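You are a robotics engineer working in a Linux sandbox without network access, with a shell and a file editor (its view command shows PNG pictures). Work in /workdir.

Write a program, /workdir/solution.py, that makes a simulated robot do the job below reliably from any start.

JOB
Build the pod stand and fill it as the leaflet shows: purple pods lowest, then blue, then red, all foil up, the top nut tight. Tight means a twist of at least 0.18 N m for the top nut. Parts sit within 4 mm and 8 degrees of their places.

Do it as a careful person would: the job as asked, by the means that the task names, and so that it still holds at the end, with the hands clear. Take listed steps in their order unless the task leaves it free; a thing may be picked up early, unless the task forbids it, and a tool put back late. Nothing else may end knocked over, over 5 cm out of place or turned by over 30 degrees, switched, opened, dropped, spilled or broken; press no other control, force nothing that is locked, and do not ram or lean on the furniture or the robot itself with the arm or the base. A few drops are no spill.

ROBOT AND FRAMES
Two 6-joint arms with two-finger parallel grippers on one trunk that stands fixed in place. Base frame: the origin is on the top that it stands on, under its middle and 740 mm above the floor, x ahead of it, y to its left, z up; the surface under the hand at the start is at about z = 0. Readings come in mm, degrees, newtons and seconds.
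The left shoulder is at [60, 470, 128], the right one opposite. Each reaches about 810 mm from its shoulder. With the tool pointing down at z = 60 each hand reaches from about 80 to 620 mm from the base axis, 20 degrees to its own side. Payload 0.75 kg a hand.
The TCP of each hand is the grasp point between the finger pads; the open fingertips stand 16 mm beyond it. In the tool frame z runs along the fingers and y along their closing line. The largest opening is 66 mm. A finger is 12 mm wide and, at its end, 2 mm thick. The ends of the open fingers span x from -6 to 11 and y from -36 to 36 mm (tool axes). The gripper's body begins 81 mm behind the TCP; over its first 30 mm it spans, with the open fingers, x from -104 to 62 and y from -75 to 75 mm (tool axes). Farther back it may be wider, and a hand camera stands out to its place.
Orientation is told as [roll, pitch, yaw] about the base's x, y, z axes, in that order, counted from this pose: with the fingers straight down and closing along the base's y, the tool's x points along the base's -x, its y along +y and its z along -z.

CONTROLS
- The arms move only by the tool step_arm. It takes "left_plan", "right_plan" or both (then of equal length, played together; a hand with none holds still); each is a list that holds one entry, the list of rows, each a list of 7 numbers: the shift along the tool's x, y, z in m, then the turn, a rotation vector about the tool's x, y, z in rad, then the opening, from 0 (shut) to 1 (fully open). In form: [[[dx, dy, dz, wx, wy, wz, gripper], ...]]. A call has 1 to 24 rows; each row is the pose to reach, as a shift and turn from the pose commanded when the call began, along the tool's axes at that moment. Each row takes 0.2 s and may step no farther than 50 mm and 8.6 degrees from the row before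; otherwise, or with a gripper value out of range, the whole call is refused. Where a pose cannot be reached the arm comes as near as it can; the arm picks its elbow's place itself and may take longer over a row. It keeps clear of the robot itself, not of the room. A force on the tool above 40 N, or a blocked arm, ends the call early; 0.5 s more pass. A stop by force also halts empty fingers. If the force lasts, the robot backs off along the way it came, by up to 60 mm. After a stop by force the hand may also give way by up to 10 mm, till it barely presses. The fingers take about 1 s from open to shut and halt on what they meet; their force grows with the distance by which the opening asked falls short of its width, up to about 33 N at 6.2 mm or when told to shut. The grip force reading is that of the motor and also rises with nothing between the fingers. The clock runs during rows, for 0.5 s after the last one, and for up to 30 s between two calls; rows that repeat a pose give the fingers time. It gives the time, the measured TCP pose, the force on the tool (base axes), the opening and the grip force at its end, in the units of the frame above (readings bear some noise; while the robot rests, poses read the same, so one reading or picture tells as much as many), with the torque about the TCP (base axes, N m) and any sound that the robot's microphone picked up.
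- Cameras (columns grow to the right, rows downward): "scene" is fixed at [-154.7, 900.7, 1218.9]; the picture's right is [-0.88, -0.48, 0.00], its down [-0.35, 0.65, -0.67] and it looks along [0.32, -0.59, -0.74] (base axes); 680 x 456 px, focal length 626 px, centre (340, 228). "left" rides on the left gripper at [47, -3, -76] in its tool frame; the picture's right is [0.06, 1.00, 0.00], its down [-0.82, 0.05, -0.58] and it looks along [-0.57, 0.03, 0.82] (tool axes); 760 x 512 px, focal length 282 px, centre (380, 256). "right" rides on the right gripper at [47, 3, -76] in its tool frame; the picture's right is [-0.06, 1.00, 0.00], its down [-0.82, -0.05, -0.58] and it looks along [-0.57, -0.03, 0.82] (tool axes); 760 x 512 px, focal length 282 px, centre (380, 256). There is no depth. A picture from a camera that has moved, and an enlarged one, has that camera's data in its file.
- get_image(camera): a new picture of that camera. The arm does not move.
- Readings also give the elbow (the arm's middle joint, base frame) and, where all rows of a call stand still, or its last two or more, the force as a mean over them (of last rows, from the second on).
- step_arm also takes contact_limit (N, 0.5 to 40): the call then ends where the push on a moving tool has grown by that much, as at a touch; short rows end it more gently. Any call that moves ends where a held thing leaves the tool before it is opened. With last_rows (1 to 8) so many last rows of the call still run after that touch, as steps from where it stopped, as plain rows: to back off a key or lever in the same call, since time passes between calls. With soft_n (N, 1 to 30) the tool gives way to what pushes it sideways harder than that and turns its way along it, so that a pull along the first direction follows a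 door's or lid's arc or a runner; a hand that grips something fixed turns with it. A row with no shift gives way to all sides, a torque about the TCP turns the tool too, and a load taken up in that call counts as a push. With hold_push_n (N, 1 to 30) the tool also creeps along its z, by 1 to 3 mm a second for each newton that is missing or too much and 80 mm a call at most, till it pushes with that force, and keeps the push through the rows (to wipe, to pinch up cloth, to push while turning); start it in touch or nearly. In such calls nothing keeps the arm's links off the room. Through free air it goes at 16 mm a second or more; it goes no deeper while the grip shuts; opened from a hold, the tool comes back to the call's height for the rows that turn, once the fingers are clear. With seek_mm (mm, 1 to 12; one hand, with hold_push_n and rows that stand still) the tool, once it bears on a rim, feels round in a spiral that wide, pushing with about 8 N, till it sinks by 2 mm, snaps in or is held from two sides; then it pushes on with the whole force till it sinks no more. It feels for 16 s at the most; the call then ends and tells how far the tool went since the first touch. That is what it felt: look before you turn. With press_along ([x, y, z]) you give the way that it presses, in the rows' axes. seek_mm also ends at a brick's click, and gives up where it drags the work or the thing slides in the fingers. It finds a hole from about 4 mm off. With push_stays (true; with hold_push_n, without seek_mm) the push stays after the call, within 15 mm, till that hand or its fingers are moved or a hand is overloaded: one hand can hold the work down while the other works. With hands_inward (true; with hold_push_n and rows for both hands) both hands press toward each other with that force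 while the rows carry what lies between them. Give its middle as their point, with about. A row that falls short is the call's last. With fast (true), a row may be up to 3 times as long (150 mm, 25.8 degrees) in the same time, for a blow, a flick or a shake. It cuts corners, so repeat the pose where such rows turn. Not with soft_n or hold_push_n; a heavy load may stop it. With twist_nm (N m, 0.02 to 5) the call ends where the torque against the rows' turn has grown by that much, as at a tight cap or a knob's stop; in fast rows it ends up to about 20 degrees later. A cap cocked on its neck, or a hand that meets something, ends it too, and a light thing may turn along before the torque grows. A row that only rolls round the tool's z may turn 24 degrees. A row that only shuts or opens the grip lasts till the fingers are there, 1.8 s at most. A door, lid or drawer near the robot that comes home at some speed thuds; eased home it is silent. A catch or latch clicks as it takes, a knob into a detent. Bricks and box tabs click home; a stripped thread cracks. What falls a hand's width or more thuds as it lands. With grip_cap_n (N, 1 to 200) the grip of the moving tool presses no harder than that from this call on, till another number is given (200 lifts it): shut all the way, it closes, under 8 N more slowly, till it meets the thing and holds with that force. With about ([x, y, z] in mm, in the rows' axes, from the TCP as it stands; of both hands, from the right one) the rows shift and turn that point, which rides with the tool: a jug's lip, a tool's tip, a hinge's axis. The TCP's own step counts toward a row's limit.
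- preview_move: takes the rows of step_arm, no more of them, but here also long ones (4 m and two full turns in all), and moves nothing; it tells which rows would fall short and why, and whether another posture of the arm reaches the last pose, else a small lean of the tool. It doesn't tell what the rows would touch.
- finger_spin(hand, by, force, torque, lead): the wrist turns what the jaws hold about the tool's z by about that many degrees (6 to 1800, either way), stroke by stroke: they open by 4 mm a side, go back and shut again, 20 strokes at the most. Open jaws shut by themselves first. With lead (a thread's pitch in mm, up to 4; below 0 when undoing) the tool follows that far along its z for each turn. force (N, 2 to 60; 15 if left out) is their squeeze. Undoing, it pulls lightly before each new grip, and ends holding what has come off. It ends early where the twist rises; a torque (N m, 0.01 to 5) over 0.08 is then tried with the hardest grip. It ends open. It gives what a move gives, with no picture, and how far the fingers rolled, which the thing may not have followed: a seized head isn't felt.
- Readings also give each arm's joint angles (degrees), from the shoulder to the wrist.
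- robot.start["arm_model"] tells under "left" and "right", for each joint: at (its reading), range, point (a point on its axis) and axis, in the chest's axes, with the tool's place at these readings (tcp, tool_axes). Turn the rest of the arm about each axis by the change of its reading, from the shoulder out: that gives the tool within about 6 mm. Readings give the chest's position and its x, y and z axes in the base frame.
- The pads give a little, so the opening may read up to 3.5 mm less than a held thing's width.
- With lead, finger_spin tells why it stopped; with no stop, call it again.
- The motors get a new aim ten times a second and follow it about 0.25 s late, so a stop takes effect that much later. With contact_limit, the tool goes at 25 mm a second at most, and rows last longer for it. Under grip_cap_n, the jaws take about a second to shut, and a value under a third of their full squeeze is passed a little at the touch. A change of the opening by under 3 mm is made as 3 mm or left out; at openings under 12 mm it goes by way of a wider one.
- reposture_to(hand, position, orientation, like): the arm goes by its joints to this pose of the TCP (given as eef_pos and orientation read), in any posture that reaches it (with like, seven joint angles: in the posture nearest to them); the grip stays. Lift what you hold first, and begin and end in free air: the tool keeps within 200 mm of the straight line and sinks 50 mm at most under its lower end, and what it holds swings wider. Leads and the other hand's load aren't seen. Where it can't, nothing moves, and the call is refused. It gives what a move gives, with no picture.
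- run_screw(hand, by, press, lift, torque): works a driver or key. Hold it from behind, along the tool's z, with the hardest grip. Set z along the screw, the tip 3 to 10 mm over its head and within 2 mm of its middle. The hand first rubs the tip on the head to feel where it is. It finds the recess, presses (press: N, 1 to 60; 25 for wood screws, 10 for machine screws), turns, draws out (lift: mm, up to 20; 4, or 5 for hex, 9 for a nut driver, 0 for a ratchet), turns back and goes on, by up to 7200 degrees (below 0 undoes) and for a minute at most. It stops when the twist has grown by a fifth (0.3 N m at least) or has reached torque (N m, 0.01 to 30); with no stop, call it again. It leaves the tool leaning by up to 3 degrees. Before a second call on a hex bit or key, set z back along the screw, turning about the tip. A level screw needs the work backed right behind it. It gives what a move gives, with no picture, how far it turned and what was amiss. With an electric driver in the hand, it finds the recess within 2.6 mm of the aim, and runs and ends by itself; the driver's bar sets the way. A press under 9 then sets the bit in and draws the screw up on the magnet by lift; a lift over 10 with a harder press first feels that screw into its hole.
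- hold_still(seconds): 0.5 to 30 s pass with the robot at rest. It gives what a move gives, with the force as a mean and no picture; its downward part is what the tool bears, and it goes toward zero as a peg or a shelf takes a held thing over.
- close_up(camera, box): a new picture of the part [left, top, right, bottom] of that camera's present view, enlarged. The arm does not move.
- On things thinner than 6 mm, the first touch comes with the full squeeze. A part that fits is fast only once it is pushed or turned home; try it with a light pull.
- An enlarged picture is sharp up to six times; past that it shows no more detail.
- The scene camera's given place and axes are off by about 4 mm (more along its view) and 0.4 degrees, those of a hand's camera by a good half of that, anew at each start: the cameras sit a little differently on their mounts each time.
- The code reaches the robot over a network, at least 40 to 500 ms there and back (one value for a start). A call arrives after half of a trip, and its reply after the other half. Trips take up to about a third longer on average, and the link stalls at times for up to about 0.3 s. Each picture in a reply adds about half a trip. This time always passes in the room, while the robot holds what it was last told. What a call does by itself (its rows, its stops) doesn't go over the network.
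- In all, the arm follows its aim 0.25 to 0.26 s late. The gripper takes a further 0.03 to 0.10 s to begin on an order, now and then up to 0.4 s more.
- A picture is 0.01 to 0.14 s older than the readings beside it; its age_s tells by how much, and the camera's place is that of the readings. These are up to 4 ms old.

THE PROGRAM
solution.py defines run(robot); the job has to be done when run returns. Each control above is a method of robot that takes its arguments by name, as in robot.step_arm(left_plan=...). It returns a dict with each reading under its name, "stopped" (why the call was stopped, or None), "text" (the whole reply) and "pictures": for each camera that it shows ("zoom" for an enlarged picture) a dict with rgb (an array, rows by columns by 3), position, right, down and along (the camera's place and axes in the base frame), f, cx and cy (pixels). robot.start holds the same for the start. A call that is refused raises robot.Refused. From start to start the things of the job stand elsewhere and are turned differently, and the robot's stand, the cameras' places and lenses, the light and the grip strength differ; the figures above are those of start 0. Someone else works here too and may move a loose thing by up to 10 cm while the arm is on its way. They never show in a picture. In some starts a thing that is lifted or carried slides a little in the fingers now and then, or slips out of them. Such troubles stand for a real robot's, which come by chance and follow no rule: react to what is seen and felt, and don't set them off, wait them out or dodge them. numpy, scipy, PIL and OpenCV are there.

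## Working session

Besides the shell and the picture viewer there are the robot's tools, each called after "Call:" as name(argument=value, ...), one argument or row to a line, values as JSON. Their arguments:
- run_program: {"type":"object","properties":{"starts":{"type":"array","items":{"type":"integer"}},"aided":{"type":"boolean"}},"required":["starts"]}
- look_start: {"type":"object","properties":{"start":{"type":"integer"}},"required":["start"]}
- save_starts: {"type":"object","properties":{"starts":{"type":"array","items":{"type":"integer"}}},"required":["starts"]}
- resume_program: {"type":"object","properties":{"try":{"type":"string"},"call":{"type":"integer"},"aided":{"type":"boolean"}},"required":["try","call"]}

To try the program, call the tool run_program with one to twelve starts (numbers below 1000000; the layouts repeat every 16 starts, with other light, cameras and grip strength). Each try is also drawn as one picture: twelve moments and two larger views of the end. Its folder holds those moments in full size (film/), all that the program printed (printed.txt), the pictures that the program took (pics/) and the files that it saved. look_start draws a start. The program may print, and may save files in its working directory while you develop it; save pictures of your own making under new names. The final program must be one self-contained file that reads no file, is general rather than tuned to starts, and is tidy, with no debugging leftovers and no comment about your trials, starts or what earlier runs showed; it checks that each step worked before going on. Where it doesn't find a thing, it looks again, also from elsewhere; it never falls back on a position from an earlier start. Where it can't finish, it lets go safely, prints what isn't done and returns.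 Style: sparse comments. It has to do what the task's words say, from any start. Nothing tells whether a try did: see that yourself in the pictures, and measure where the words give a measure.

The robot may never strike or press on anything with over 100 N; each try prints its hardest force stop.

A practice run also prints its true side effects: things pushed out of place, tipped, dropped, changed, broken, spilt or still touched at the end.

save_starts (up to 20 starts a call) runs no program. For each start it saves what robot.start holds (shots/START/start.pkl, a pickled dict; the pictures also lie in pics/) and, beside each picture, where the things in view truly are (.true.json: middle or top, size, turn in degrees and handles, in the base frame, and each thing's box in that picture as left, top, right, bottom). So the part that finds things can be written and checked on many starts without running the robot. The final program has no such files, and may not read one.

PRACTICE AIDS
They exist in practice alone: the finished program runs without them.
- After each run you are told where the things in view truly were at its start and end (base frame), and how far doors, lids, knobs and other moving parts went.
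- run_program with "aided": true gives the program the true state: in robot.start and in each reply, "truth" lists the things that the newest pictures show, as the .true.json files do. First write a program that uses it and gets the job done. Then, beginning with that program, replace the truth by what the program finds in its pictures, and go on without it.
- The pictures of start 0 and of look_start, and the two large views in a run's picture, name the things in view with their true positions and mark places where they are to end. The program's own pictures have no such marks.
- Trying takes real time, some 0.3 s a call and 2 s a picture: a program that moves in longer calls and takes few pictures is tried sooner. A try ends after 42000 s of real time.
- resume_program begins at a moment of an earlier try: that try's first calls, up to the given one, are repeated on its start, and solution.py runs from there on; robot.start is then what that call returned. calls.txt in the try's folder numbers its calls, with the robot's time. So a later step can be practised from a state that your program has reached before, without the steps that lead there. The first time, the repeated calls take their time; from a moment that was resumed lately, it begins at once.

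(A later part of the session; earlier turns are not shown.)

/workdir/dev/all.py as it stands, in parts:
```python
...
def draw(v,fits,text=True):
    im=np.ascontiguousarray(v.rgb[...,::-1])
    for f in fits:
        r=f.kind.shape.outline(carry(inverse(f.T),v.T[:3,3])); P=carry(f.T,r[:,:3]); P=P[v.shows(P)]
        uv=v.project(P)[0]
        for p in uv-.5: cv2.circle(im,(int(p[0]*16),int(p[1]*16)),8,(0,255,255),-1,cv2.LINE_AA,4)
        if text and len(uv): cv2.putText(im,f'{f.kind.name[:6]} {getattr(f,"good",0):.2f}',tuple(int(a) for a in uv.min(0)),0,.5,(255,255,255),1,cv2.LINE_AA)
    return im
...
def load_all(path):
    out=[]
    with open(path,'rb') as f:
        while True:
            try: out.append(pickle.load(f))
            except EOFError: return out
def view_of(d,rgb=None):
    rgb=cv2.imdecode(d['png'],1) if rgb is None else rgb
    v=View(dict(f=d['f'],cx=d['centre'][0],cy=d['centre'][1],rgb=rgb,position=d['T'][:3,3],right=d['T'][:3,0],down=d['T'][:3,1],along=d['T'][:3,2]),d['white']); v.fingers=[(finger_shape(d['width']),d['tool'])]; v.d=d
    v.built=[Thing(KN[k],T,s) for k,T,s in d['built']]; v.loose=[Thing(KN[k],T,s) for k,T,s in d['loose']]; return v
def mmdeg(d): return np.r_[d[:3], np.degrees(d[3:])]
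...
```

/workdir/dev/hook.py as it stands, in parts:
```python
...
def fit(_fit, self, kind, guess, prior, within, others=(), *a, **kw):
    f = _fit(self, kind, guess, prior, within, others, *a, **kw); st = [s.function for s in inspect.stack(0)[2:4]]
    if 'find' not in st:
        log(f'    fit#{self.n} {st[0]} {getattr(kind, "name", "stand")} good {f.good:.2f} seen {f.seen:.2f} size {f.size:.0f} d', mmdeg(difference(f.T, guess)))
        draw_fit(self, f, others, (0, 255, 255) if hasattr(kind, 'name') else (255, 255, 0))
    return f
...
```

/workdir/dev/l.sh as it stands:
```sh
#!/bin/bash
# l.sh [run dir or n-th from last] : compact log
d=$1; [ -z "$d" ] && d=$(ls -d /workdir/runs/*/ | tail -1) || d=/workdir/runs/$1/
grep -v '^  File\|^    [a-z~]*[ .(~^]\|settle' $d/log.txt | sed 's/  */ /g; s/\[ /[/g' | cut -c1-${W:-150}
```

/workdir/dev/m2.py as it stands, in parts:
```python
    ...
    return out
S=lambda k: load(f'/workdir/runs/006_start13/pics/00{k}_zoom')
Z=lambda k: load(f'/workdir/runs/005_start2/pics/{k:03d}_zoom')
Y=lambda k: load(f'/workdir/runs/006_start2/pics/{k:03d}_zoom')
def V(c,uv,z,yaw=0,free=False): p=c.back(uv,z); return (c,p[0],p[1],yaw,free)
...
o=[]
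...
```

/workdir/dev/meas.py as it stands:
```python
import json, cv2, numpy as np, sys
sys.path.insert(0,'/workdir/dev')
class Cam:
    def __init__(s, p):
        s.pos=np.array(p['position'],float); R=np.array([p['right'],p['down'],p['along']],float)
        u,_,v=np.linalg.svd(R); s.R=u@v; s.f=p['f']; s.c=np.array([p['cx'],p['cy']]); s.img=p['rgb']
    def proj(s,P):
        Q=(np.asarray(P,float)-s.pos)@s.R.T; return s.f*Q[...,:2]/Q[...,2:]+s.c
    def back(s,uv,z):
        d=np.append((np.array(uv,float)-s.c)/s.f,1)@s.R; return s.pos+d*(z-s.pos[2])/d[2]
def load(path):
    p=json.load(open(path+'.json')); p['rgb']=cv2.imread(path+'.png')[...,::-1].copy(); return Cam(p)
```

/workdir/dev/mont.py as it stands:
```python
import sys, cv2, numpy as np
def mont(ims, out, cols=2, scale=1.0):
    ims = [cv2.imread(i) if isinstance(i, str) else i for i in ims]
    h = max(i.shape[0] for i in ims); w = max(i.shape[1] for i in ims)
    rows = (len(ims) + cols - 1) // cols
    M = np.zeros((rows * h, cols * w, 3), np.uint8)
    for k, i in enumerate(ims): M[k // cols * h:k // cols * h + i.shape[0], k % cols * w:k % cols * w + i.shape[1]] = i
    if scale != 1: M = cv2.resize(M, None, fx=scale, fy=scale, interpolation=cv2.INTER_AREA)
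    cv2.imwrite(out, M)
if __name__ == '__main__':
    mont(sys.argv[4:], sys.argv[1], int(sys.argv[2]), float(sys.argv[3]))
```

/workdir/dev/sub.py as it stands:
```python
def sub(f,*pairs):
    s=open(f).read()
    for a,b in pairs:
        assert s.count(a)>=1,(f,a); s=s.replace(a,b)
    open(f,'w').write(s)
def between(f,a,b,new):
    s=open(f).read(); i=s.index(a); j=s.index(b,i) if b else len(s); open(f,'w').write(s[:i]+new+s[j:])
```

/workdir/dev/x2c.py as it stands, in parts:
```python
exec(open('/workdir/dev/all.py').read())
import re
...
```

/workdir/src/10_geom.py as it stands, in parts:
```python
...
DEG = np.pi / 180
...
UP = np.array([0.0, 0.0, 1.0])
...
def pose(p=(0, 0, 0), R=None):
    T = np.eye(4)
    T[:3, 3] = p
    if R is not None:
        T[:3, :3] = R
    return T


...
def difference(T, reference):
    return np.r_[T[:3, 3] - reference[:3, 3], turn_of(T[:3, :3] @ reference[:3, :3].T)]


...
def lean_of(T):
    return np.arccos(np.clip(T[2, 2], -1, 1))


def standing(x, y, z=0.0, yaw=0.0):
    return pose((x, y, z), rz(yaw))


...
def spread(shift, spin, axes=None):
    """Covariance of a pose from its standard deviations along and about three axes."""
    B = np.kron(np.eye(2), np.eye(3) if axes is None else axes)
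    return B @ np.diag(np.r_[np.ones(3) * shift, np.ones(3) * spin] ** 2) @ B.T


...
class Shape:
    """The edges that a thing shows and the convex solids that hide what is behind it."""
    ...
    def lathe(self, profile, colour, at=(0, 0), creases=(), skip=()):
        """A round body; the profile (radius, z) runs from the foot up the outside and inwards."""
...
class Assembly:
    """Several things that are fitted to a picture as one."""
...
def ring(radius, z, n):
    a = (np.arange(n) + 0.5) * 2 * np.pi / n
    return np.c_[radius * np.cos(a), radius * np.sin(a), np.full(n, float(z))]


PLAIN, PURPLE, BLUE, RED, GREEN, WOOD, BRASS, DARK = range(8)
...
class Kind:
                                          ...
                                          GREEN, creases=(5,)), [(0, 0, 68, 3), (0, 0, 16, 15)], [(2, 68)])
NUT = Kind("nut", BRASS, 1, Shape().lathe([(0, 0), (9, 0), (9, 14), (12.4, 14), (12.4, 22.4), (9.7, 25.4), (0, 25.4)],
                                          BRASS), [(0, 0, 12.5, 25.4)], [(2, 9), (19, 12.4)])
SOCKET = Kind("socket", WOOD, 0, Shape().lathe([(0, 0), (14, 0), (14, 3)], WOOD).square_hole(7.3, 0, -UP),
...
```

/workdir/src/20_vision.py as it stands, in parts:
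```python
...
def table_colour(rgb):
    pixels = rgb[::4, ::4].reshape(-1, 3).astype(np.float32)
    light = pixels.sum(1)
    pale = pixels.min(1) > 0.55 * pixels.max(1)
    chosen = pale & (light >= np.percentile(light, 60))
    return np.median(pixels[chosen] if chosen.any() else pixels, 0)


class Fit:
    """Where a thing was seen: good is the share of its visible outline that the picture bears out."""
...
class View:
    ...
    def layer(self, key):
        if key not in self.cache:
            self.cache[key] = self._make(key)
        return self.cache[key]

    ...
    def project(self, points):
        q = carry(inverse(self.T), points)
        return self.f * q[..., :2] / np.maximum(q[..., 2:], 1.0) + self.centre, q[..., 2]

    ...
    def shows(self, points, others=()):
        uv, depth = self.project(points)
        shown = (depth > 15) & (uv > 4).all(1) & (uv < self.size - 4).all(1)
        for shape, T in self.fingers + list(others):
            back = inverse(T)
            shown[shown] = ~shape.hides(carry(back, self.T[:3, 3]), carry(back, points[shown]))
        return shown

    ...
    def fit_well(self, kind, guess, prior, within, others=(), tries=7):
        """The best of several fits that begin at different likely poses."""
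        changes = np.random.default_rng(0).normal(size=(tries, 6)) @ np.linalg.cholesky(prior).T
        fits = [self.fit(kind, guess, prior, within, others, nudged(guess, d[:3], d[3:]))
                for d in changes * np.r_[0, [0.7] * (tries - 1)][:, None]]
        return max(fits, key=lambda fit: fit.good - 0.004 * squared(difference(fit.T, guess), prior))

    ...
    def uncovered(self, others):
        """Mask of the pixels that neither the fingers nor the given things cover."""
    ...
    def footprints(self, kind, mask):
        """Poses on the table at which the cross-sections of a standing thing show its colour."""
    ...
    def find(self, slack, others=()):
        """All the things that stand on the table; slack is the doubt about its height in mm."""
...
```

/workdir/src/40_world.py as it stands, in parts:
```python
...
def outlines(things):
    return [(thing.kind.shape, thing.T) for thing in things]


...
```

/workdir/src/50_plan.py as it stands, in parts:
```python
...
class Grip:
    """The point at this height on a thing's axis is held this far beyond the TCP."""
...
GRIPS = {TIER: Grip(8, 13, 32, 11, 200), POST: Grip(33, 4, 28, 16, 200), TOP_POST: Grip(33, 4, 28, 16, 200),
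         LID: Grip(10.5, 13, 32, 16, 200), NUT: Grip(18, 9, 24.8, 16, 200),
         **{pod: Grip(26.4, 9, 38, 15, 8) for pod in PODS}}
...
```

```bash
cd /workdir && W=135 dev/l.sh 020_start0 | grep -v set_fingers
```

```text
== purple pod #119 t 216.8
 fit#122 sight purple pod good 0.76 seen 1.00 size 330 d [-0.1 0. 0.8 -0.1 -0.3 -0. ]
 #126 take purple pod [161.4 -347.9] right tilt 26 w 37.2 q [33.6 -15.9 139.2 13.5 76.6 -148.9]
 fit#129 sight_held purple pod good 0.87 seen 0.99 size 503 d [0.1 -0.9 1.5 -0.6 0.2 -0. ]
 fit#129 sight_stand stand good 0.61 seen 0.65 size 2208 d [0. 0.4 0.5 0.2 0.1 -0.3]
 #134 touch [0.2 1.6 6.6 0.6 -0.1 -0.1] w 37.2 gf 6.9 F [-1.5 -1.7 8.2] M [-14. 22. 3.]
 #135 rub r 1.5 [0.3 -0.2 -7.3 0. -0.2 -0.1] w 37.2 gf 7.4 F [-4.6 -6.5 -0.1] M [6. -3. 0.]
 #136 touch [-0.1 0.9 1.7 0.2 -0.2 -0. ] w 37.2 gf 6.3 F [0.3 0.6 4.7] M [-7. 1. -4.]
 fit#140 confirm purple pod good 0.95 seen 0.71 size 246 d [0.8 1.9 0.1 -1.6 -0.5 -0. ]
== post #140 t 253.8
 fit#144 sight post good 0.94 seen 1.00 size 575 d [-0. 0. 0. 0.1 0.1 -0.1]
 #154 take post [495. 63.3] left tilt 19 w 26.4 q [-42.8 39.4 58.6 -1.1 61.9 -0.5]
 fit#158 sight_held post good 0.95 seen 0.91 size 801 d [-0.2 0.7 0.5 -0.2 0.5 0.9]
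 fit#158 sight_stand stand good 0.71 seen 0.61 size 1862 d [0.5 1.7 0.7 0.4 0.2 -1.3]
 #164 rub r 1.5 [0.2 -0.3 -5.9 -0.4 -0. 0.3] w 26.4 gf 32.5 F [2.4 -6.2 -3.2] M [-1. -5. 9.]
 #165 touch [0.8 -1.3 9.5 -0.7 -0.4 0.2] w 26.6 gf 33.3 F [-2.3 6.2 11.2] M [13. 23. 9.]
 #166 rub r 1 [1.8 -2.3 4.8 -1.2 -0.7 0.4] w 26.4 gf 33.7 F [-2.2 2.6 0.7] M [-12. -8. 6.]
 #167 rub r 1.5 [1.8 -2.5 -0.2 -1.1 -0.7 0.1] w 26.6 gf 32.9 F [-0.6 -0.9 0.8] M [-14. -10. 7.]
 fit#171 confirm post good 0.89 seen 1.00 size 590 d [0.1 0.1 0.8 -0.7 -0.3 1.9]
== tier #171 t 306.5
 fit#174 sight tier good 0.64 seen 0.98 size 1465 d [-0.1 -0.2 1.3 -0. 0. -0.1]
 #180 take tier [359.8 187.3] left tilt 11 w 31.7 q [-42.6 10.1 108.5 -2.1 49.2 4.7]
 fit#184 sight_held tier good 0.60 seen 0.66 size 1789 d [-0.6 1.2 1. 0.1 0.4 -0.4]
 fit#184 sight_stand stand good 0.65 seen 0.38 size 968 d [0.3 -0.4 -1.2 0. -0. -0.8]
 #187 rub r 1.5 [-1.1 0.5 -7.5 0. 0.1 0.1] w 31.7 gf 33.1 F [5.8 -10.2 0.2] M [6. 3. 6.]
 #188 touch [-0.1 0.1 4.5 -0.1 0.1 -0. ] w 31.7 gf 33.3 F [0. -0.9 7.9] M [28. 18. 7.]
 fit#192 confirm tier good 0.70 seen 0.95 size 1400 d [-0.1 -0.2 1.6 0. 0. 0.1]
== blue pod #192 t 339.0
 fit#195 sight blue pod good 0.95 seen 1.00 size 316 d [0. -0.2 0.4 -0.8 0. -0. ]
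 #199 take blue pod [324.3 -91.9] right tilt 19 w 37.2 q [50.2 15. 99.3 14.6 49.1 -44.7]
 fit#203 sight_held blue pod good 0.91 seen 0.99 size 495 d [-0.5 -1.2 2. -2. 1.3 0. ]
 fit#203 sight_stand stand good 0.67 seen 0.59 size 1632 d [-0.4 -1.1 2. 0.2 -0. 0.3]
 #206 touch [2. 0.1 5.9 0.8 -0.3 -0.4] w 37.2 gf 6.7 F [0. -1.1 7. ] M [-7. 12. -6.]
 #207 rub r 1.5 [0.2 -0.1 -7.2 0.1 -0.1 -0.1] w 37.2 gf 7.7 F [-3.6 -7.1 -0.8] M [-2. -1. 6.]
 #208 touch [0.2 0.3 0.3 0.1 0. 0.2] w 37.2 gf 7.2 F [-0.3 -2. 3.1] M [2. -9. -8.]
 fit#212 confirm blue pod good 0.98 seen 0.75 size 252 d [-0.1 0.1 1. -1.6 0.8 -0. ]
== blue pod #212 t 378.0
 fit#214 sight blue pod good 0.96 seen 1.00 size 314 d [-0.1 -0.2 0.4 -0.7 0.4 0. ]
 #218 take blue pod [411.7 -348.2] right tilt 19 w 37.2 q [12. 0.5 119.4 18.2 45.7 -56. ]
 fit#221 sight_held blue pod good 0.95 seen 0.98 size 488 d [-0.5 -0.9 1.2 -1.5 1.4 -0. ]
 fit#221 sight_stand stand good 0.65 seen 0.41 size 1476 d [-0.7 0.4 2. -0.8 -0.4 -0.2]
 #225 touch [0.2 0.4 -1. 0. -0.1 0.2] w 37.2 gf 7.2 F [-0.1 2.4 2.6] M [-13. -2. 3.]
 #226 touch [0.7 0.8 0.5 0.3 -0.1 -0.1] w 37.2 gf 7.3 F [1.3 2.7 5.1] M [-12. 3. 7.]
 fit#230 confirm blue pod good 0.69 seen 0.73 size 250 d [0.9 -0.9 1.4 4.8 -1.7 -0. ]
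== blue pod #230 t 409.4
 fit#232 sight blue pod good 0.97 seen 1.00 size 315 d [0.6 -0.4 0.9 -1.1 -0.3 0.1]
 #237 take blue pod [199.1 -246.8] right tilt 19 w 37.2 q [45.4 -15.9 136.7 21.1 51.3 -77.5]
 fit#240 sight_held blue pod good 0.95 seen 1.00 size 495 d [-0. -0.7 2.1 -2.4 0.6 0. ]
 fit#240 sight_stand stand good 0.49 seen 0.65 size 2280 d [1. -0.1 1.1 0. -1. -0.3]
 #243 touch [-0.2 0.9 0.4 0.4 0.2 -0.1] w 37.2 gf 6.4 F [-1.2 0.3 4.2] M [-12. 4. -6.]
 #244 touch [-0.8 1.4 2.1 0.3 0.1 -0.1] w 37.2 gf 6.4 F [-1. -2.2 2.8] M [2. 4. -10.]
 fit#248 confirm blue pod good 0.77 seen 0.75 size 252 d [0.1 0.9 3.8 4.1 -1.1 0. ]
== blue pod #248 t 438.5
 fit#250 sight blue pod good 0.97 seen 1.00 size 318 d [0.1 -0.3 1.1 -1. -0.5 -0.1]
 #254 take blue pod [222. -451.1] right tilt 19 w 37.2 q [-7.1 -21.4 141.4 11.4 72.2 -143.5]
 fit#257 sight_held blue pod good 0.90 seen 0.99 size 493 d [-0.3 -0.5 1.5 -0.3 0.5 -0. ]
 fit#257 sight_stand stand good 0.53 seen 0.50 size 1884 d [0.5 -0.9 1.4 0.3 0.7 0.8]
 #263 touch [-0.6 1.5 1.6 0.3 -0. -0.1] w 37.2 gf 7.0 F [0. 1.4 2.6] M [-8. 2. -9.]
 #264 touch [-0.1 0.6 2.4 0.2 -0.3 0.1] w 37.2 gf 7.4 F [1.1 1.3 3.3] M [-4. 9. -2.]
 fit#268 confirm blue pod good 0.69 seen 0.74 size 241 d [0.1 1.8 2.6 2.9 -3.3 0. ]
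== post #268 t 471.6
 fit#270 sight post good 0.98 seen 1.00 size 571 d [-0. -0. 0.6 -0.1 -0. 0.1]
 #274 take post [381.1 -188.8] right tilt 19 w 26.4 q [36.5 9.1 107.8 13.9 46.5 -43.2]
 fit#278 sight_held post good 0.88 seen 0.98 size 875 d [0.2 -0.1 1.1 0.2 -0. 0. ]
 fit#278 sight_stand stand good 0.54 seen 0.63 size 2232 d [-0.5 0.9 0.6 -0.4 0.1 0.9]
 #283 rub r 1.5 [0.7 0.3 -6.3 0.1 -0.2 0.1] w 26.4 gf 32.7 F [-6.3 -10. -2.1] M [3. -3. -3.]
 #284 touch [0. 1.1 3. 0.1 0. -0.2] w 26.4 gf 32.7 F [2.6 3.1 9.6] M [-35. 19. -5.]
 fit#288 confirm post good 0.95 seen 1.00 size 569 d [-0.1 -1.2 0.3 0.6 -0.2 0.1]
== tier #288 t 504.2
 fit#291 sight tier good 0.65 seen 0.97 size 1457 d [-0.2 -0.6 1.3 -0.2 -0.1 -0.1]
 #297 take tier [296.2 349.1] left tilt 19 w 32.9 q [-41.3 -10.9 135.5 22.1 52.9 -94.2]
 fit#300 sight_held tier good 0.61 seen 0.67 size 1843 d [-0.6 1.3 1. 0.2 0.3 -0.2]
 fit#300 sight_stand stand good 0.53 seen 0.44 size 1281 d [0.8 1.4 -0.3 -0.8 -0.2 0.1]
 #303 rub r 1.5 [0.5 0.9 -6.9 -0.1 0.1 0.2] w 32.4 gf 31.2 F [5.2 -9.1 1.7] M [9. 6. 9.]
 #304 touch [1. -0.5 3.7 -0.6 -0.3 0.1] w 32.4 gf 31.5 F [1.5 -3.9 10.2] M [30. 13. -8.]
 fit#308 confirm tier good 0.73 seen 0.87 size 1309 d [0.2 0.1 0.3 0.7 0.3 -0. ]
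== red pod #308 t 541.2
 fit#311 sight red pod good 0.97 seen 1.00 size 322 d [-0.2 -0.2 0.2 -0.8 0.8 0.1]
 #315 take red pod [487.7 -293.2] right tilt 19 w 37.2 q [19.3 13.7 101.1 10.4 46. -28.8]
 fit#318 sight_held red pod good 0.95 seen 1.00 size 490 d [-0.6 -1.2 1.1 -1.9 1.2 0. ]
 fit#318 sight_stand stand good 0.59 seen 0.55 size 1359 d [-0.7 -1.4 0.4 0.3 0.1 0.3]
 #324 touch [0.7 0.6 0.5 -0. -0. -0. ] w 37.2 gf 7.4 F [0. 0.4 2.3] M [-9. -1. 8.]
 #325 touch [0.4 -0.1 0.8 -0. -0.2 -0. ] w 37.2 gf 7.4 F [4.2 6.6 1.5] M [-5. 7. 10.]
 fit#329 confirm red pod good 0.98 seen 0.71 size 241 d [0.4 0.5 0.9 -1.3 0.7 0. ]
== red pod #329 t 577.3
 fit#331 sight red pod good 0.97 seen 1.00 size 314 d [-0.2 -0.2 0.5 -0.8 0.6 -0.2]
 #338 take red pod [479.3 -404.4] right tilt 19 w 37.2 q [3.2 8.3 108.8 16.1 46.8 -49.2]
 fit#342 sight_held red pod good 0.94 seen 1.00 size 487 d [0.3 0.5 1.7 -1.8 1.1 -0. ]
 fit#342 sight_stand stand good 0.56 seen 0.69 size 2074 d [0.2 0.3 0.1 -0.2 -0. 0.5]
 #346 touch [0.4 -1.2 0.3 0. 0.1 -0. ] w 37.2 gf 5.5 F [-0.6 2.4 1.8] M [-10. 3. -9.]
 #347 touch [-0.3 -0.3 1. -0. -0. 0. ] w 37.2 gf 5.2 F [0.9 0.5 3.4] M [-9. 6. 9.]
 fit#351 confirm red pod good 0.99 seen 0.72 size 236 d [1.1 0.3 0.7 -0.9 0. -0. ]
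== red pod #351 t 614.5
 fit#356 sight red pod good 0.68 seen 1.00 size 345 d [0. -0. -0.1 0.1 -0. 0. ]
 #365 take red pod [272.6 -176. ] left tilt 33 w 37.2 q [-71.1 50.8 41.4 -2. 52.9 0.8]
 fit#369 sight_held red pod good 0.97 seen 0.96 size 489 d [-0.7 2. 1.5 0.4 0.2 -0. ]
 fit#369 sight_stand stand good 0.52 seen 0.60 size 1872 d [0.3 0.9 0.5 -0.7 -0.1 -1.1]
 #374 touch [0.2 0.2 0.9 -0. -0.1 -0.1] w 37.2 gf 5.9 F [0.3 0.8 3.1] M [13. 4. -3.]
 #375 touch [-0.2 0.4 1.7 -0.1 -0.1 0. ] w 37.2 gf 6.3 F [0.7 -0.2 3.2] M [11. 4. -4.]
 fit#379 confirm red pod good 0.90 seen 0.72 size 252 d [0.6 -0.8 0.8 0.8 0.1 0. ]
== red pod #379 t 659.9
 fit#381 sight red pod good 0.97 seen 1.00 size 308 d [-0. 0.1 -0. 0.6 0. 0. ]
 #385 take red pod [227.5 193.2] left tilt 19 w 37.2 q [-48.9 -6.3 127. -20.9 48.4 65.6]
 fit#389 sight_held red pod good 0.92 seen 0.97 size 463 d [-0.5 1. 1. 0.4 0.5 0. ]
 fit#389 sight_stand stand good 0.54 seen 0.56 size 1864 d [0.5 0.2 -0.5 -0.3 -0.4 -0.1]
 #392 touch [0.1 -0. 0.1 0.1 0.2 0.2] w 37.2 gf 6.7 F [7.2 -9.5 1.8] M [7. 8. -10.]
 #393 touch [0.1 -0. 1.8 -0.2 -0.1 0. ] w 37.2 gf 7.0 F [7.5 -9.7 3.1] M [3. 10. 4.]
 fit#397 confirm red pod good 0.98 seen 0.70 size 227 d [0.3 -0.8 -0.4 0.8 1.4 -0. ]
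== top post #397 t 689.3
 fit#401 sight top post good 0.92 seen 1.00 size 468 d [-0. 0. 0. -0. 0. -0.]
 #405 take top post [442. 71.9] left tilt 33 w 26.6 q [-36.9 29.2 80. -33.3 52.7 67.3]
 fit#409 show_socket top post good 0.99 seen 0.57 size 905 d [-0.4 -1.6 -0.5 -0.6 2.1 8. ]
 fit#409 show_socket socket good 0.98 seen 1.00 size 544 d [0. 0.4 0.1 -0.2 0.1 1.1]
 fit#412 sight_held top post good 0.91 seen 0.89 size 632 d [0.4 0.1 0.4 -0.4 0.1 0. ]
 fit#412 sight_stand stand good 0.54 seen 0.58 size 2071 d [-0.3 0.1 0.3 0.1 -0. 0. ]
 #417 rub r 1.5 [-0.2 1.2 -5.4 -0.1 -0. 0.1] w 26.6 gf 33.0 F [3.9 -3.8 0.7] M [12. 3. 0.]
 #418 touch [0.5 -0.1 2.4 -0.3 -0.1 0.1] w 26.6 gf 32.9 F [1.1 -0.5 3.7] M [14. 9. -1.]
 fit#422 confirm top post good 0.81 seen 0.85 size 379 d [0. 0.5 -1.1 -0.4 0. -0. ]
== lid #422 t 734.1
 fit#424 sight lid good 0.89 seen 0.81 size 788 d [0. -0. 0.7 0.1 0.1 -0. ]
 #430 take lid [502.4 475.1] left tilt 19 w 30.7 q [5.7 12.5 105.8 -15.6 45.6 42.8]
 fit#434 sight_held lid good 0.77 seen 0.57 size 838 d [0.3 0.2 0.6 -0.5 -0.1 0. ]
 fit#434 sight_stand stand good 0.00 seen 0.00 size 0 d [0. 0. 0. 0. 0. 0.]
 #438 rub r 1.5 [-1.7 1.8 -5.5 0.1 0.5 -0. ] w 30.7 gf 32.5 F [-1. -0.4 -3.1] M [-3. -10. 6.]
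 #439 touch [0.3 -0.1 2.7 -0.2 0.1 -0.1] w 30.7 gf 32.6 F [6.4 -9. 3.2] M [7. 13. 6.]
 fit#443 confirm lid good 0.80 seen 0.81 size 753 d [0.1 -0.2 -0.5 0.1 0.1 -0. ]
== nut #443 t 771.3
 fit#446 sight nut good 0.36 seen 1.00 size 267 d [0.4 -11. 0.7 -0. 0. -0. ]
 #446 take raised Trouble: the nut is not where it was
Traceback (most recent call last):
<run_path>.Trouble: the nut is not where it was
```

View /workdir/runs/020_start0/film.png

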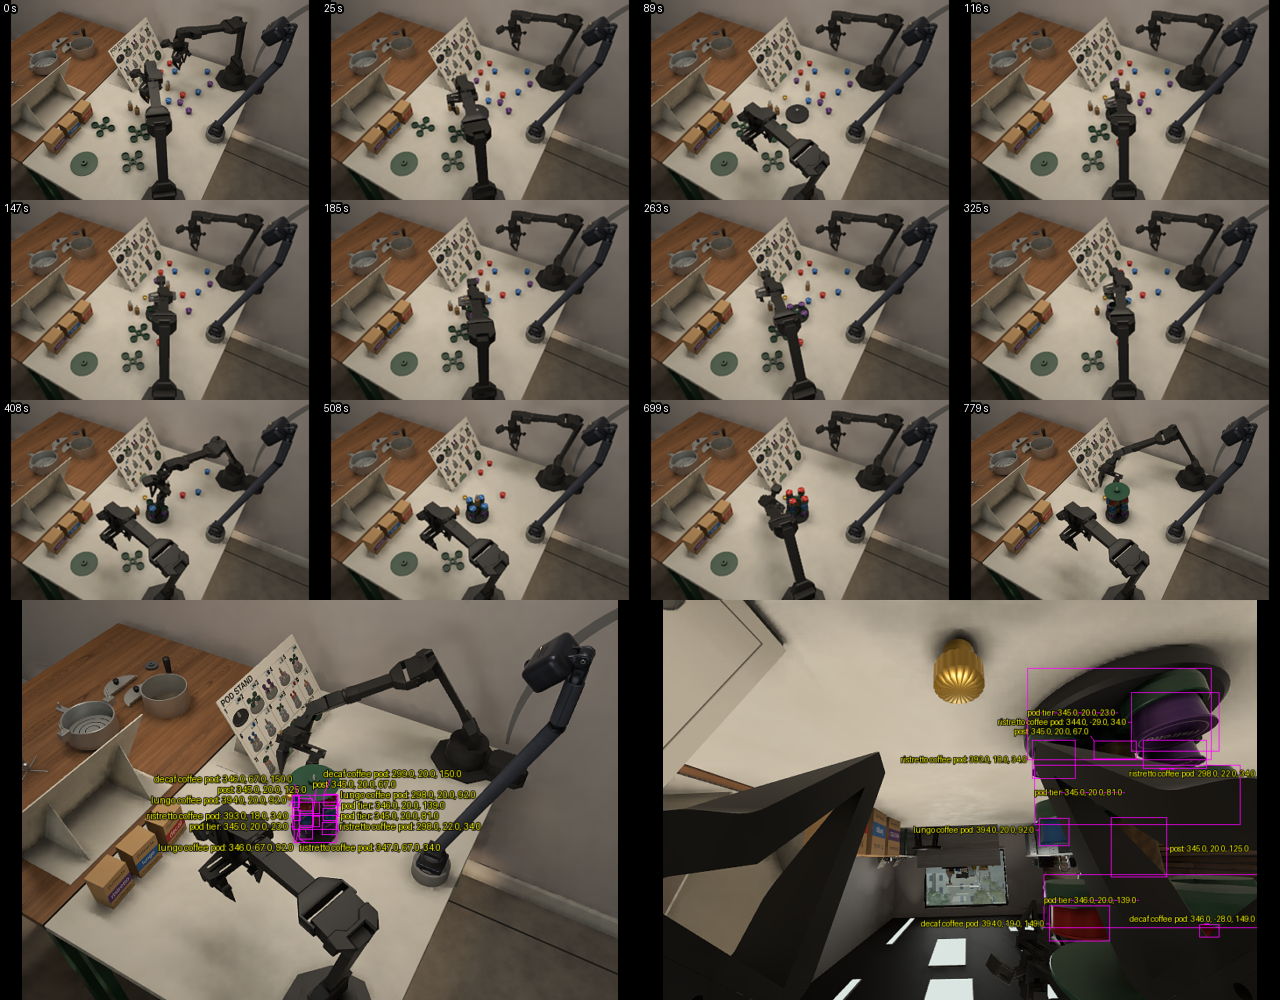

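```bash
cd /workdir; cat > /tmp/a.py <<'EOF'
exec(open('/workdir/dev/all.py').read())
V={d['n']:d for d in load_all('runs/020_start0/views.pkl')}
v=view_of(V[446]); nut=[t for t in v.loose if t.kind is NUT]; print([(t.T[:3,3],t.size) for t in nut])
ims=[]
for t in nut:
    uv=v.project(t.T[:3,3]+10*UP)[0].astype(int); sl=(slice(max(uv[1]-90,0),uv[1]+90),slice(uv[0]-120,uv[0]+120))
    ims+= [cv2.imread('runs/020_start0/ov_446.jpg')[sl], v.rgb[...,::-1][sl], (v.layer(BRASS)[sl][...,None]*np.full(3,255)).astype(np.uint8)]
cv2.imwrite('/tmp/o.png',cv2.resize(np.hstack(ims),None,fx=2,fy=2))
print([ (f.kind.name,f.T[:3,3],f.good) for f in v.find(3,outlines(v.built))])
for g in v.footprints(NUT,v.uncovered([])):
    f=v.fit(NUT,g,spread((15,15,3),(.9*DEG,.9*DEG,.1)),7); print(g[:3,3],f.T[:3,3],f.good,f.seen)
EOF
rm -f /tmp/o.png; python /tmp/a.py
```

```text
[(array([461.46, -40.4 ,   0.  ]), np.float64(129.67669685344754))]
[]
[462. -48.   0.] [461.72 -51.84   5.17] 0.4166602393693526 1.0
[456. -21.   0.] [459.87 -31.52   1.47] 0.2094416666814105 1.0
```

View /tmp/o.png

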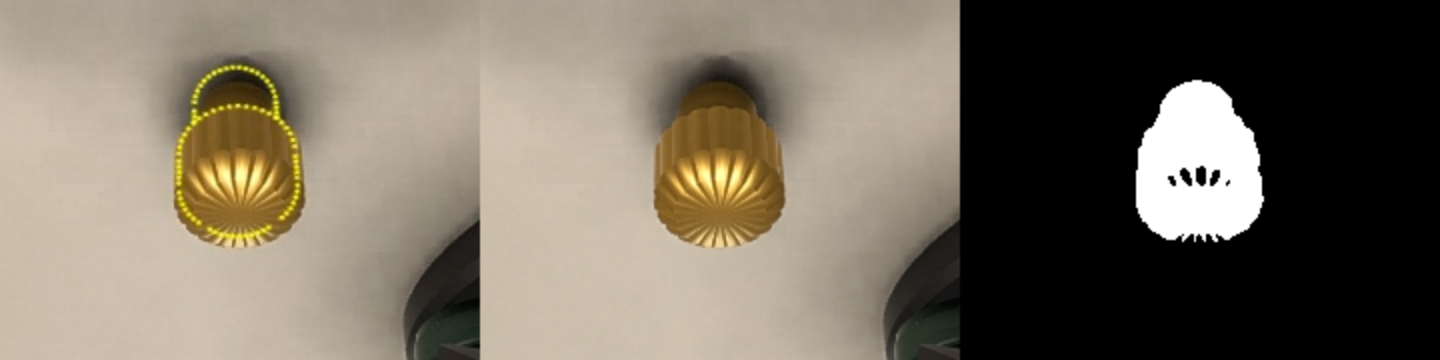

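```bash
cd /workdir && cat > /tmp/a.py <<'EOF'
exec(open('/workdir/dev/all.py').read())
V={d['n']:d for d in load_all('runs/020_start0/views.pkl')}
v=view_of(V[446]); print(v.d['side'], v.d['q']/DEG, v.T[:3,3], v.d['errors'][:6]/DEG, v.d['errors'][6:9])
ims=[]
for zs,sp in ((1,.4),(20,.4),(20,5)):
    f=v.fit_well(NUT,standing(461,-52),spread((6,6,zs),(sp*DEG,sp*DEG,.1)),4); print(f.T[:3,3],lean_of(f.T)/DEG,f.good)
    uv=v.project(f.T[:3,3]+10*UP)[0].astype(int); sl=(slice(max(uv[1]-80,0),uv[1]+80),slice(uv[0]-70,uv[0]+70)); ims.append(draw(v,[f],False)[sl])
st=Assembly(outlines(v.built[:6])); f=v.fit_well(st,np.eye(4),spread(4,.3*DEG),4); print('stand',mmdeg(difference(f.T,np.eye(4))),f.good)
cv2.imwrite('/tmp/o.png',cv2.resize(np.hstack([i[:130] for i in ims]),None,fx=3,fy=3))
for run in ('018_start0','020_start0'):
  for d in load_all(f'runs/{run}/views.pkl'):
    w=view_of(d); P=np.array([[461,-45,10.]])
    if w.shows(P,outlines(w.built)).all() and w.project(P)[1][0]<260:
        f=w.fit_well(NUT,standing(461,-46),spread((8,8,10),(.4*DEG,.4*DEG,.1)),6); print(d['n'],d['side'],d['caller'],np.round(w.project(P)[1]),f.T[:3,3],round(f.good,2))
EOF
rm -f /tmp/o.png; python /tmp/a.py; grep -n -i "nut" dev/m2.py | head
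```

```text
right [ 34.32  31.42  80.67  41.86  48.83 -75.77] [ 461.1  -149.42  114.94] [ 0.04  0.08 -0.11  0.48  2.66 -3.15] [ 2.26 -2.22  1.51]
[461.86 -51.55   0.89] 0.02471211460037132 0.4008922294102481
[461.61 -60.02  11.08] 0.16055451760215025 0.6295169163313055
[461.7  -55.21  10.79] 11.557101837990148 0.7245916834646347
stand [-3.57 -2.68  1.14  0.02  0.29  0.4 ] 0.5134645900725558
7 left survey [231.] [465.94 -45.55   3.76] 0.13
15 left survey [248.] [467.55 -48.46   1.57] 0.32
26 right survey [213.] [459.52 -46.69  32.03] 0.78
28 right survey [200.] [466.68 -44.62   5.91] 0.14
34 right survey [178.] [461.13 -46.05   0.11] 0.0
52 left line_up [241.] [461.05 -47.01   3.85] 0.0
71 left line_up [205.] [456.55 -43.4    4.09] 0.56
81 left confirm [232.] [449.35 -40.16  10.53] 0.55
109 right line_up [119.] [459.09 -48.88   5.62] 0.53
119 right confirm [147.] [448.33 -49.07  18.25] 0.74
144 left scan [189.] [460.99 -43.37   5.34] 0.48
195 right scan [191.] [460.93 -51.8    3.38] 0.43
203 right line_up [207.] [444.96 -52.55  20.94] 0.75
212 right confirm [230.] [457.34 -50.86   9.51] 0.53
240 right line_up [161.] [457.47 -47.94   6.57] 0.53
248 right confirm [183.] [456.68 -49.41   8.89] 0.48
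257 right line_up [178.] [448.26 -45.92  21.37] 0.73
268 right confirm [207.] [447.41 -47.18  24.83] 0.78
318 right line_up [241.] [445.79 -52.75  26.86] 0.78
351 right confirm [249.] [456.2  -49.33  11.57] 0.53
401 left scan [249.] [460.4  -28.45   9.78] 0.71
422 left confirm [246.] [459.88 -42.72   9.02] 0.63
446 right scan [128.] [461.74 -52.02   5.39] 0.37
10:def nut(a): return Shape().lathe([(0,0),(a[0],0),(a[0],a[1]),(a[2],a[1]),(a[2],a[3]),(a[4],a[5]),(0,a[5])])
```

View /tmp/o.png

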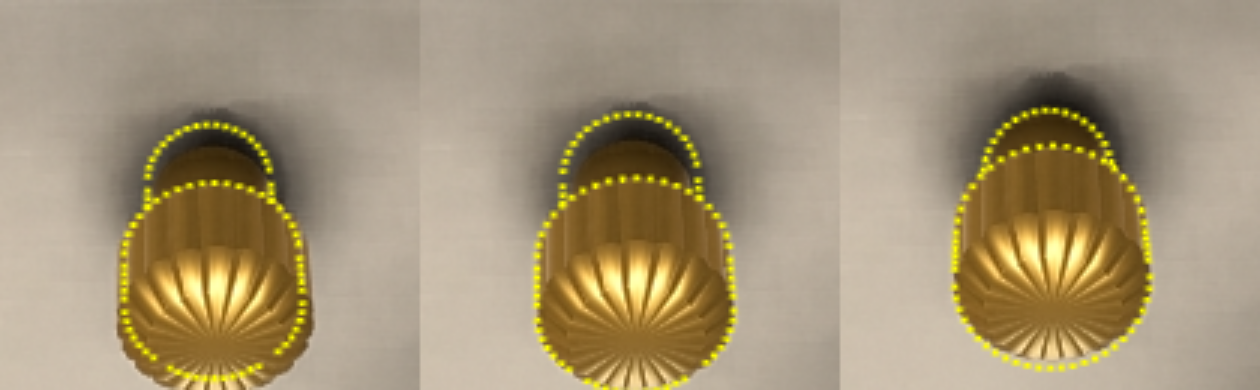

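```bash
cd /workdir && cat > /tmp/a.py <<'EOF'
exec(open('/workdir/dev/all.py').read())
ims=[]
def crop(rgb,uv,h,txt):
    M=np.array([[80/h,0,80-uv[0]*80/h],[0,80/h,80-uv[1]*80/h]]); im=cv2.warpAffine(np.ascontiguousarray(rgb[...,::-1]),M,(160,160),flags=cv2.INTER_CUBIC)
    cv2.putText(im,txt,(2,12),0,.45,(0,0,255),1); return im
for run in ('018_start0','020_start0'):
  for d in load_all(f'runs/{run}/views.pkl'):
    if d['n'] in (109,119,144,195,240,257,422,446):
        w=view_of(d); uv,z=w.project(np.array([461,-46,12.])); ims.append(crop(w.rgb,uv,26*w.f/z,str(d['n'])))
import os
for run in ('006_start13','005_start2','010_start3','010_start6','006_start2'):
    c=[]
    for p in sorted(glob.glob(f'runs/{run}/pics/*.png')):
        if 'scene' in p: continue
        rgb=cv2.imread(p)[...,::-1]; hsv=cv2.cvtColor(cv2.GaussianBlur((rgb/table_colour(rgb)).astype(np.float32),(0,0),1),cv2.COLOR_RGB2HSV); h,s,v=np.moveaxis(hsv,2,0)
        m=((abs(h-43)<7)&(s>.5)&(s*v>.15)).astype(np.uint8); n,lab,st,ce=cv2.connectedComponentsWithStats(m)
        for i in range(1,n):
            if st[i,4]>250 and st[i,4]>.6*st[i,2]*st[i,3] and .6<st[i,2]/st[i,3]<1.6: c.append((st[i,4],p,rgb,ce[i]))
    for a,p,rgb,ce in sorted(c,key=lambda r:-r[0])[:4]: ims.append(crop(rgb,ce,a**.5*1.05,run[4:]+p[-14:-9]))
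while len(ims)%8: ims.append(ims[0]*0)
cv2.imwrite('/tmp/o.png',np.vstack([np.hstack(ims[i:i+8]) for i in range(0,len(ims),8)]))
EOF
rm -f /tmp/o.png; python /tmp/a.py
```

```text
(no output)
```

View /tmp/o.png

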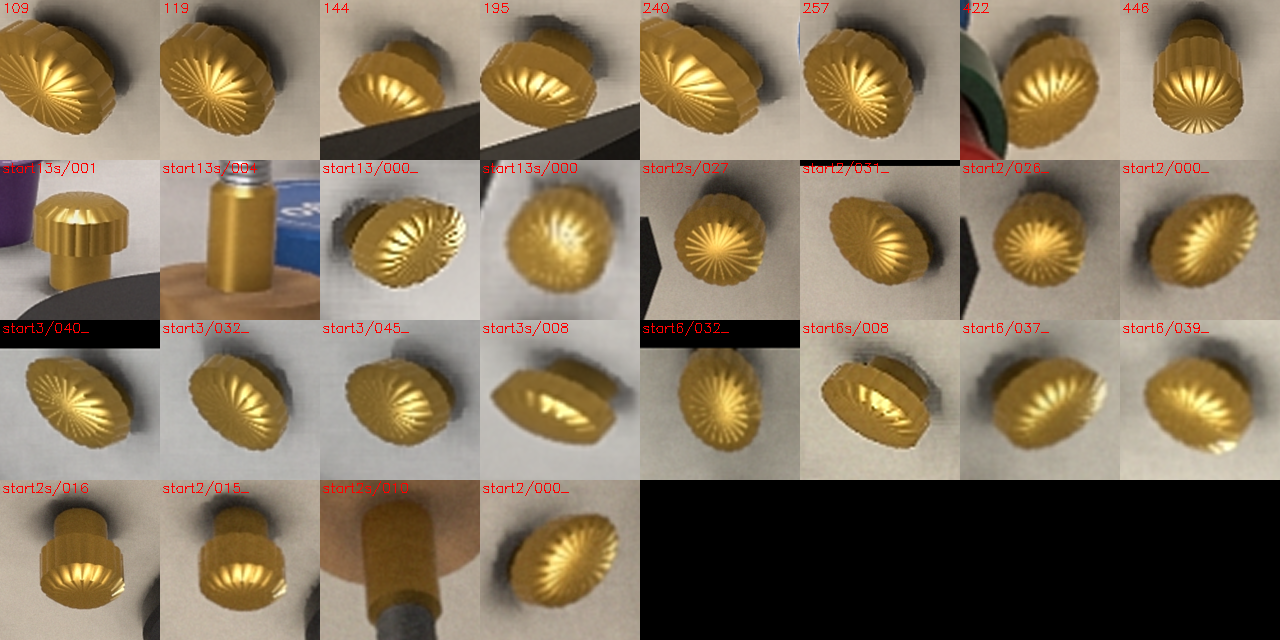

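```bash
cd /workdir && cat > dev/m3.py <<'EOF'
exec(open('/workdir/dev/all.py').read())
from scipy.optimize import least_squares
from scipy.ndimage import binary_fill_holes, distance_transform_edt
Vs=[]
for run in ('018_start0','020_start0'):
  for d in load_all(f'runs/{run}/views.pkl'):
    if d['n'] in (26,71,81,109,119,203,212,248,257,268,318,351,401,446):
        w=view_of(d); uv,z=w.project(np.array([461,-46,15.]))
        h,s,v=np.moveaxis(w.layer('hsv'),2,0); m=((abs(h-40)<14)&(s>.42)).astype(np.uint8); m=cv2.morphologyEx(m,cv2.MORPH_CLOSE,np.ones((5,5)))
        n,lab=cv2.connectedComponents(m); k=lab[int(uv[1]),int(uv[0])]
        if not k: print('skip',d['n']); continue
        m=binary_fill_holes(lab==k); w.sd=(distance_transform_edt(~m)-distance_transform_edt(m)); w.sd-=.5*np.sign(w.sd); w.sd=cv2.GaussianBlur(w.sd.astype(np.float32),(0,0),.7); w.k=z/w.f; Vs.append(w)
def prof(a): return [(a[0],0),(a[0],a[1]),(a[2],a[1]),(a[2],a[3]),(a[4],a[5])]
dirs=ring(1,0,48)[:,:2]
for w in Vs:
    pts=np.argwhere(w.sd<1.5)[:,::-1]+.5; sd=w.sd[w.sd<1.5]; w.sup=((pts@dirs.T)-sd[:,None])[np.abs(sd)<1.2].max(0)
def res(x):
    P=np.vstack([ring(r,z,90) for r,z in prof(x[2:8])]); out=[]
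    for i,w in enumerate(Vs):
        e=x[8+3*i:11+3*i]; uv=w.project(P+np.r_[x[:2],0]+e)[0]; out+=[((uv@dirs.T).max(0)-w.sup)*w.k/.6,e/1.0]
    return np.concatenate(out)
r=least_squares(res,np.r_[461,-46,9,14,14,23,10,27,np.zeros(3*len(Vs))],loss='soft_l1'); print(r.x[:8],np.sqrt(np.mean(r.fun**2))); print(r.x[8:].reshape(-1,3).T)
EOF
python dev/m3.py
```

```text
skip 26
skip 81
skip 318
skip 446
[463.07 -49.38   9.09  12.88  13.45  22.08   7.47  25.51] 2.110985972089168
[[ 16.15  -2.33  -2.03   0.67   1.19  -0.1   -1.04  -0.04   1.53  -0.56]
 [ -4.59   0.13   0.06   0.7    0.5    0.1    0.29   0.23   0.1   -2.41]
 [-12.05   3.05   2.74   0.46   0.02   1.71   1.78   0.46  -0.08  -1.35]]
```

```bash
cd /workdir && sed -i 's/(26,71,81,/(/; s/n,lab=cv2.connectedComponents(m); k=lab\[int(uv\[1\]),int(uv\[0\])\]/n,lab,st,ce=cv2.connectedComponentsWithStats(m); k=np.argmin(np.hypot(*(ce-uv).T)+1e4*((st[:,4]<100)|(np.arange(n)==0)))/' dev/m3.py && cat >> dev/m3.py <<'EOF'
print(np.sqrt((r.fun.reshape(len(Vs),-1)**2).mean(1)))
ims=[]
for i,w in enumerate(Vs):
    k=Kind('n',BRASS,1,Shape().lathe([(0,0)]+prof(r.x[2:8])+[(0,r.x[7])],BRASS),[(0,0,1,1)],[]); T=pose(np.r_[r.x[:2],0]+r.x[8+3*i:11+3*i]); im=draw(w,[Fit(k,T,0)],False); uv,z=w.project(T[:3,3]+15*UP); h=30*w.f/z
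    ims.append(cv2.warpAffine(im,np.array([[120/h,0,120-uv[0]*120/h],[0,120/h,120-uv[1]*120/h]]),(240,240),flags=cv2.INTER_CUBIC))
while len(ims)%6: ims.append(ims[0]*0)
cv2.imwrite('/tmp/o.png',np.vstack([np.hstack(ims[i:i+6]) for i in range(0,len(ims),6)]))
EOF
rm -f /tmp/o.png; python dev/m3.py
```

```text
[462.4  -49.26   8.44  10.7   12.7   23.49  13.55  22.87] 0.40144848629000085
[[-1.94 -1.81  0.77  1.27  0.   -0.86  0.07  0.74  1.5   0.12 -0.74]
 [ 0.06 -0.06  0.47  0.2  -0.02  0.28  0.18  0.12 -0.04 -2.96 -0.19]
 [ 2.32  2.22  0.12 -0.26  1.3   1.38  0.26 -0.37 -0.25 -2.31  0.81]]
[0.5  0.48 0.22 0.31 0.31 0.37 0.31 0.31 0.38 0.68 0.35]
```

View /tmp/o.png

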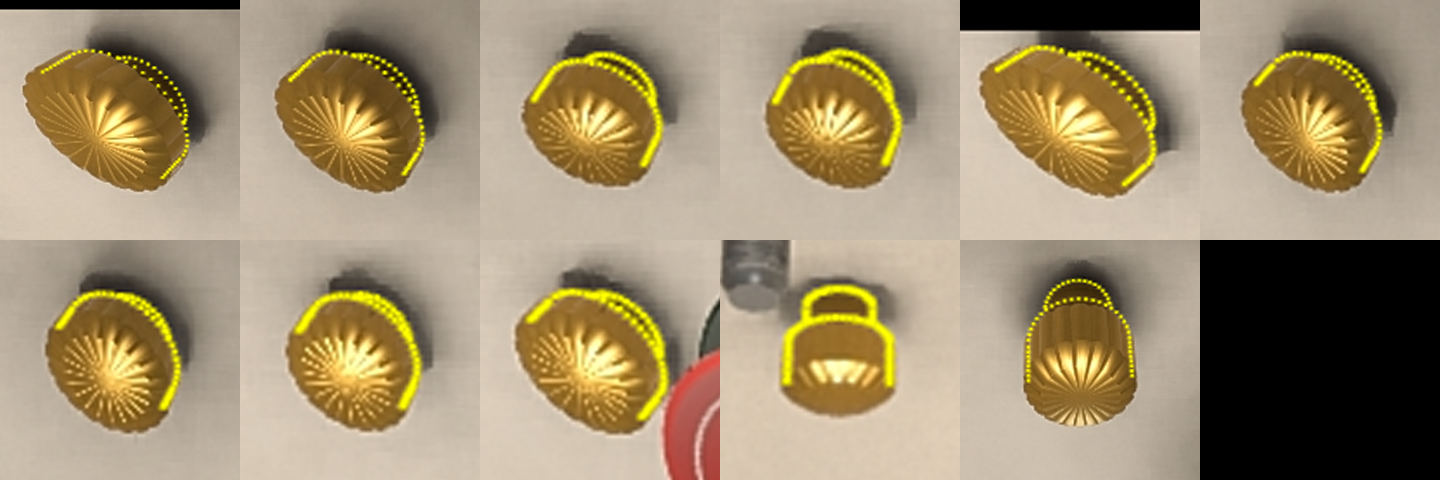

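```bash
cd /workdir && ls runs/006_start13/pics | head; cat runs/006_start13/pics/001_zoom.json | tr -d ' \n' | cut -c1-400; python - <<'EOF'
import cv2,numpy as np
im=cv2.imread('/workdir/runs/006_start13/pics/001_zoom.png'); print(im.shape)
h,s,v=np.moveaxis(cv2.cvtColor(im.astype(np.float32)/255,cv2.COLOR_BGR2HSV),2,0); m=((abs(h-41)<9)&(s>.55)).astype(np.uint8); n,lab,st,ce=cv2.connectedComponentsWithStats(m); k=1+st[1:,4].argmax(); x,y,w,hh,_=st[k]; print(st[k])
cv2.imwrite('/tmp/o2.png',cv2.resize(im[max(y-25,0):y+hh+25,x-25:x+w+25],None,fx=4,fy=4,interpolation=cv2.INTER_CUBIC))
EOF
```

```text
000_left.json
000_left.png
000_right.json
000_right.png
000_scene.json
000_scene.png
001_zoom.json
001_zoom.png
002_zoom.json
002_zoom.png
{"position":[-370.8,819.9,366.6],"right":[-0.6796,-0.7336,0.0],"down":[-0.1717,0.1591,-0.9722],"along":[0.7132,-0.6607,-0.2341],"f":3423.0,"cx":-74.5,"cy":-88.8,"age_s":0.025}
(456, 680, 3)
[  35   62   76   75 3962]
```

View /tmp/o2.png

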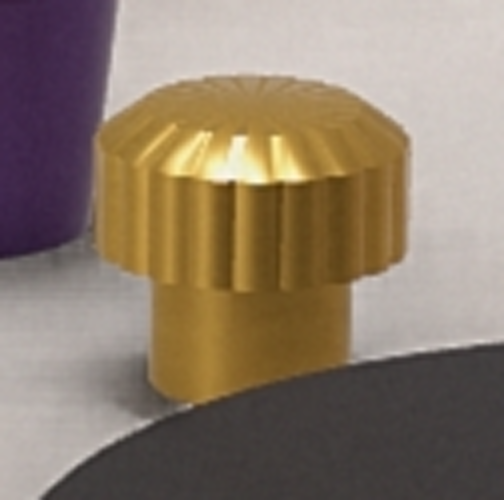

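```bash
cd /workdir && python - <<'EOF'
import sys; sys.path.insert(0,'dev')
from sub import *
sub('src/10_geom.py',('(9, 0), (9, 14), (12.4, 14), (12.4, 22.4), (9.7, 25.4), (0, 25.4)]','(9, 0), (9, 12), (13.8, 12), (13.8, 22), (9, 25.7), (0, 25.7)]'),('[(0, 0, 12.5, 25.4)], [(2, 9), (19, 12.4)]','[(0, 0, 14, 26)], [(2, 9), (18, 14)]'))
sub('src/50_plan.py',('NUT: Grip(18, 9, 24.8, 16, 200)','NUT: Grip(17, 9, 28, 16, 200)'))
EOF
cat > /tmp/a.py <<'EOF'
exec(open('/workdir/dev/all.py').read())
for run in ('018_start0','020_start0'):
  for d in load_all(f'runs/{run}/views.pkl'):
    w=view_of(d); P=np.array([[461,-45,10.]])
    if w.shows(P,outlines(w.built)).all() and w.project(P)[1][0]<240:
        f=w.fit_well(NUT,standing(461,-48),spread((8,8,10),(.4*DEG,.4*DEG,.1)),6); print(d['n'],d['side'],d['caller'],np.round(w.project(P)[1]),f.T[:3,3],round(f.good,2))
EOF
python /tmp/a.py
```

```text
7 left survey [231.] [467.38 -45.56   2.12] 0.12
26 right survey [213.] [470.78 -36.93   9.36] 0.91
28 right survey [200.] [463.17 -45.96   4.19] 0.11
34 right survey [178.] [461.07 -47.94   0.15] 0.0
71 left line_up [205.] [462.02 -47.25   2.27] 0.98
81 left confirm [232.] [463.87 -48.36   0.46] 0.92
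109 right line_up [119.] [461.18 -49.24   2.69] 0.95
119 right confirm [147.] [461.24 -49.2    2.69] 0.98
144 left scan [189.] [462.23 -47.58   1.32] 0.99
195 right scan [191.] [461.75 -49.39   2.24] 1.0
203 right line_up [207.] [462.06 -48.98   2.48] 1.0
212 right confirm [230.] [462.28 -49.38   2.54] 0.99
240 right line_up [161.] [461.33 -49.04   3.01] 0.97
248 right confirm [183.] [461.02 -49.19   3.67] 0.97
257 right line_up [178.] [461.78 -48.97   2.57] 0.92
268 right confirm [207.] [461.79 -48.93   2.65] 0.91
446 right scan [128.] [461.68 -49.55   2.32] 0.9
```

```bash
cd /workdir && head -3 runs/020_start0/calls.txt; tail -5 runs/020_start0/calls.txt | cut -c1-200; ls runs/020_start0 | grep -v ov_; du -sh runs; df -h . | tail -1
```

```text
1 0.8 s reposture_to
2 3.2 s step_arm
3 4.0 s reposture_to
442 771.3 s step_arm
443 771.4 s get_image
444 775.3 s step_arm
445 779.3 s step_arm
446 779.4 s get_image
calls.txt
film
film.png
log.txt
pics
printed.txt
solution.py
start.pkl
states.pkl
views.pkl
714M	runs
/dev/vda        252G  2.2G   80G   3% /
```

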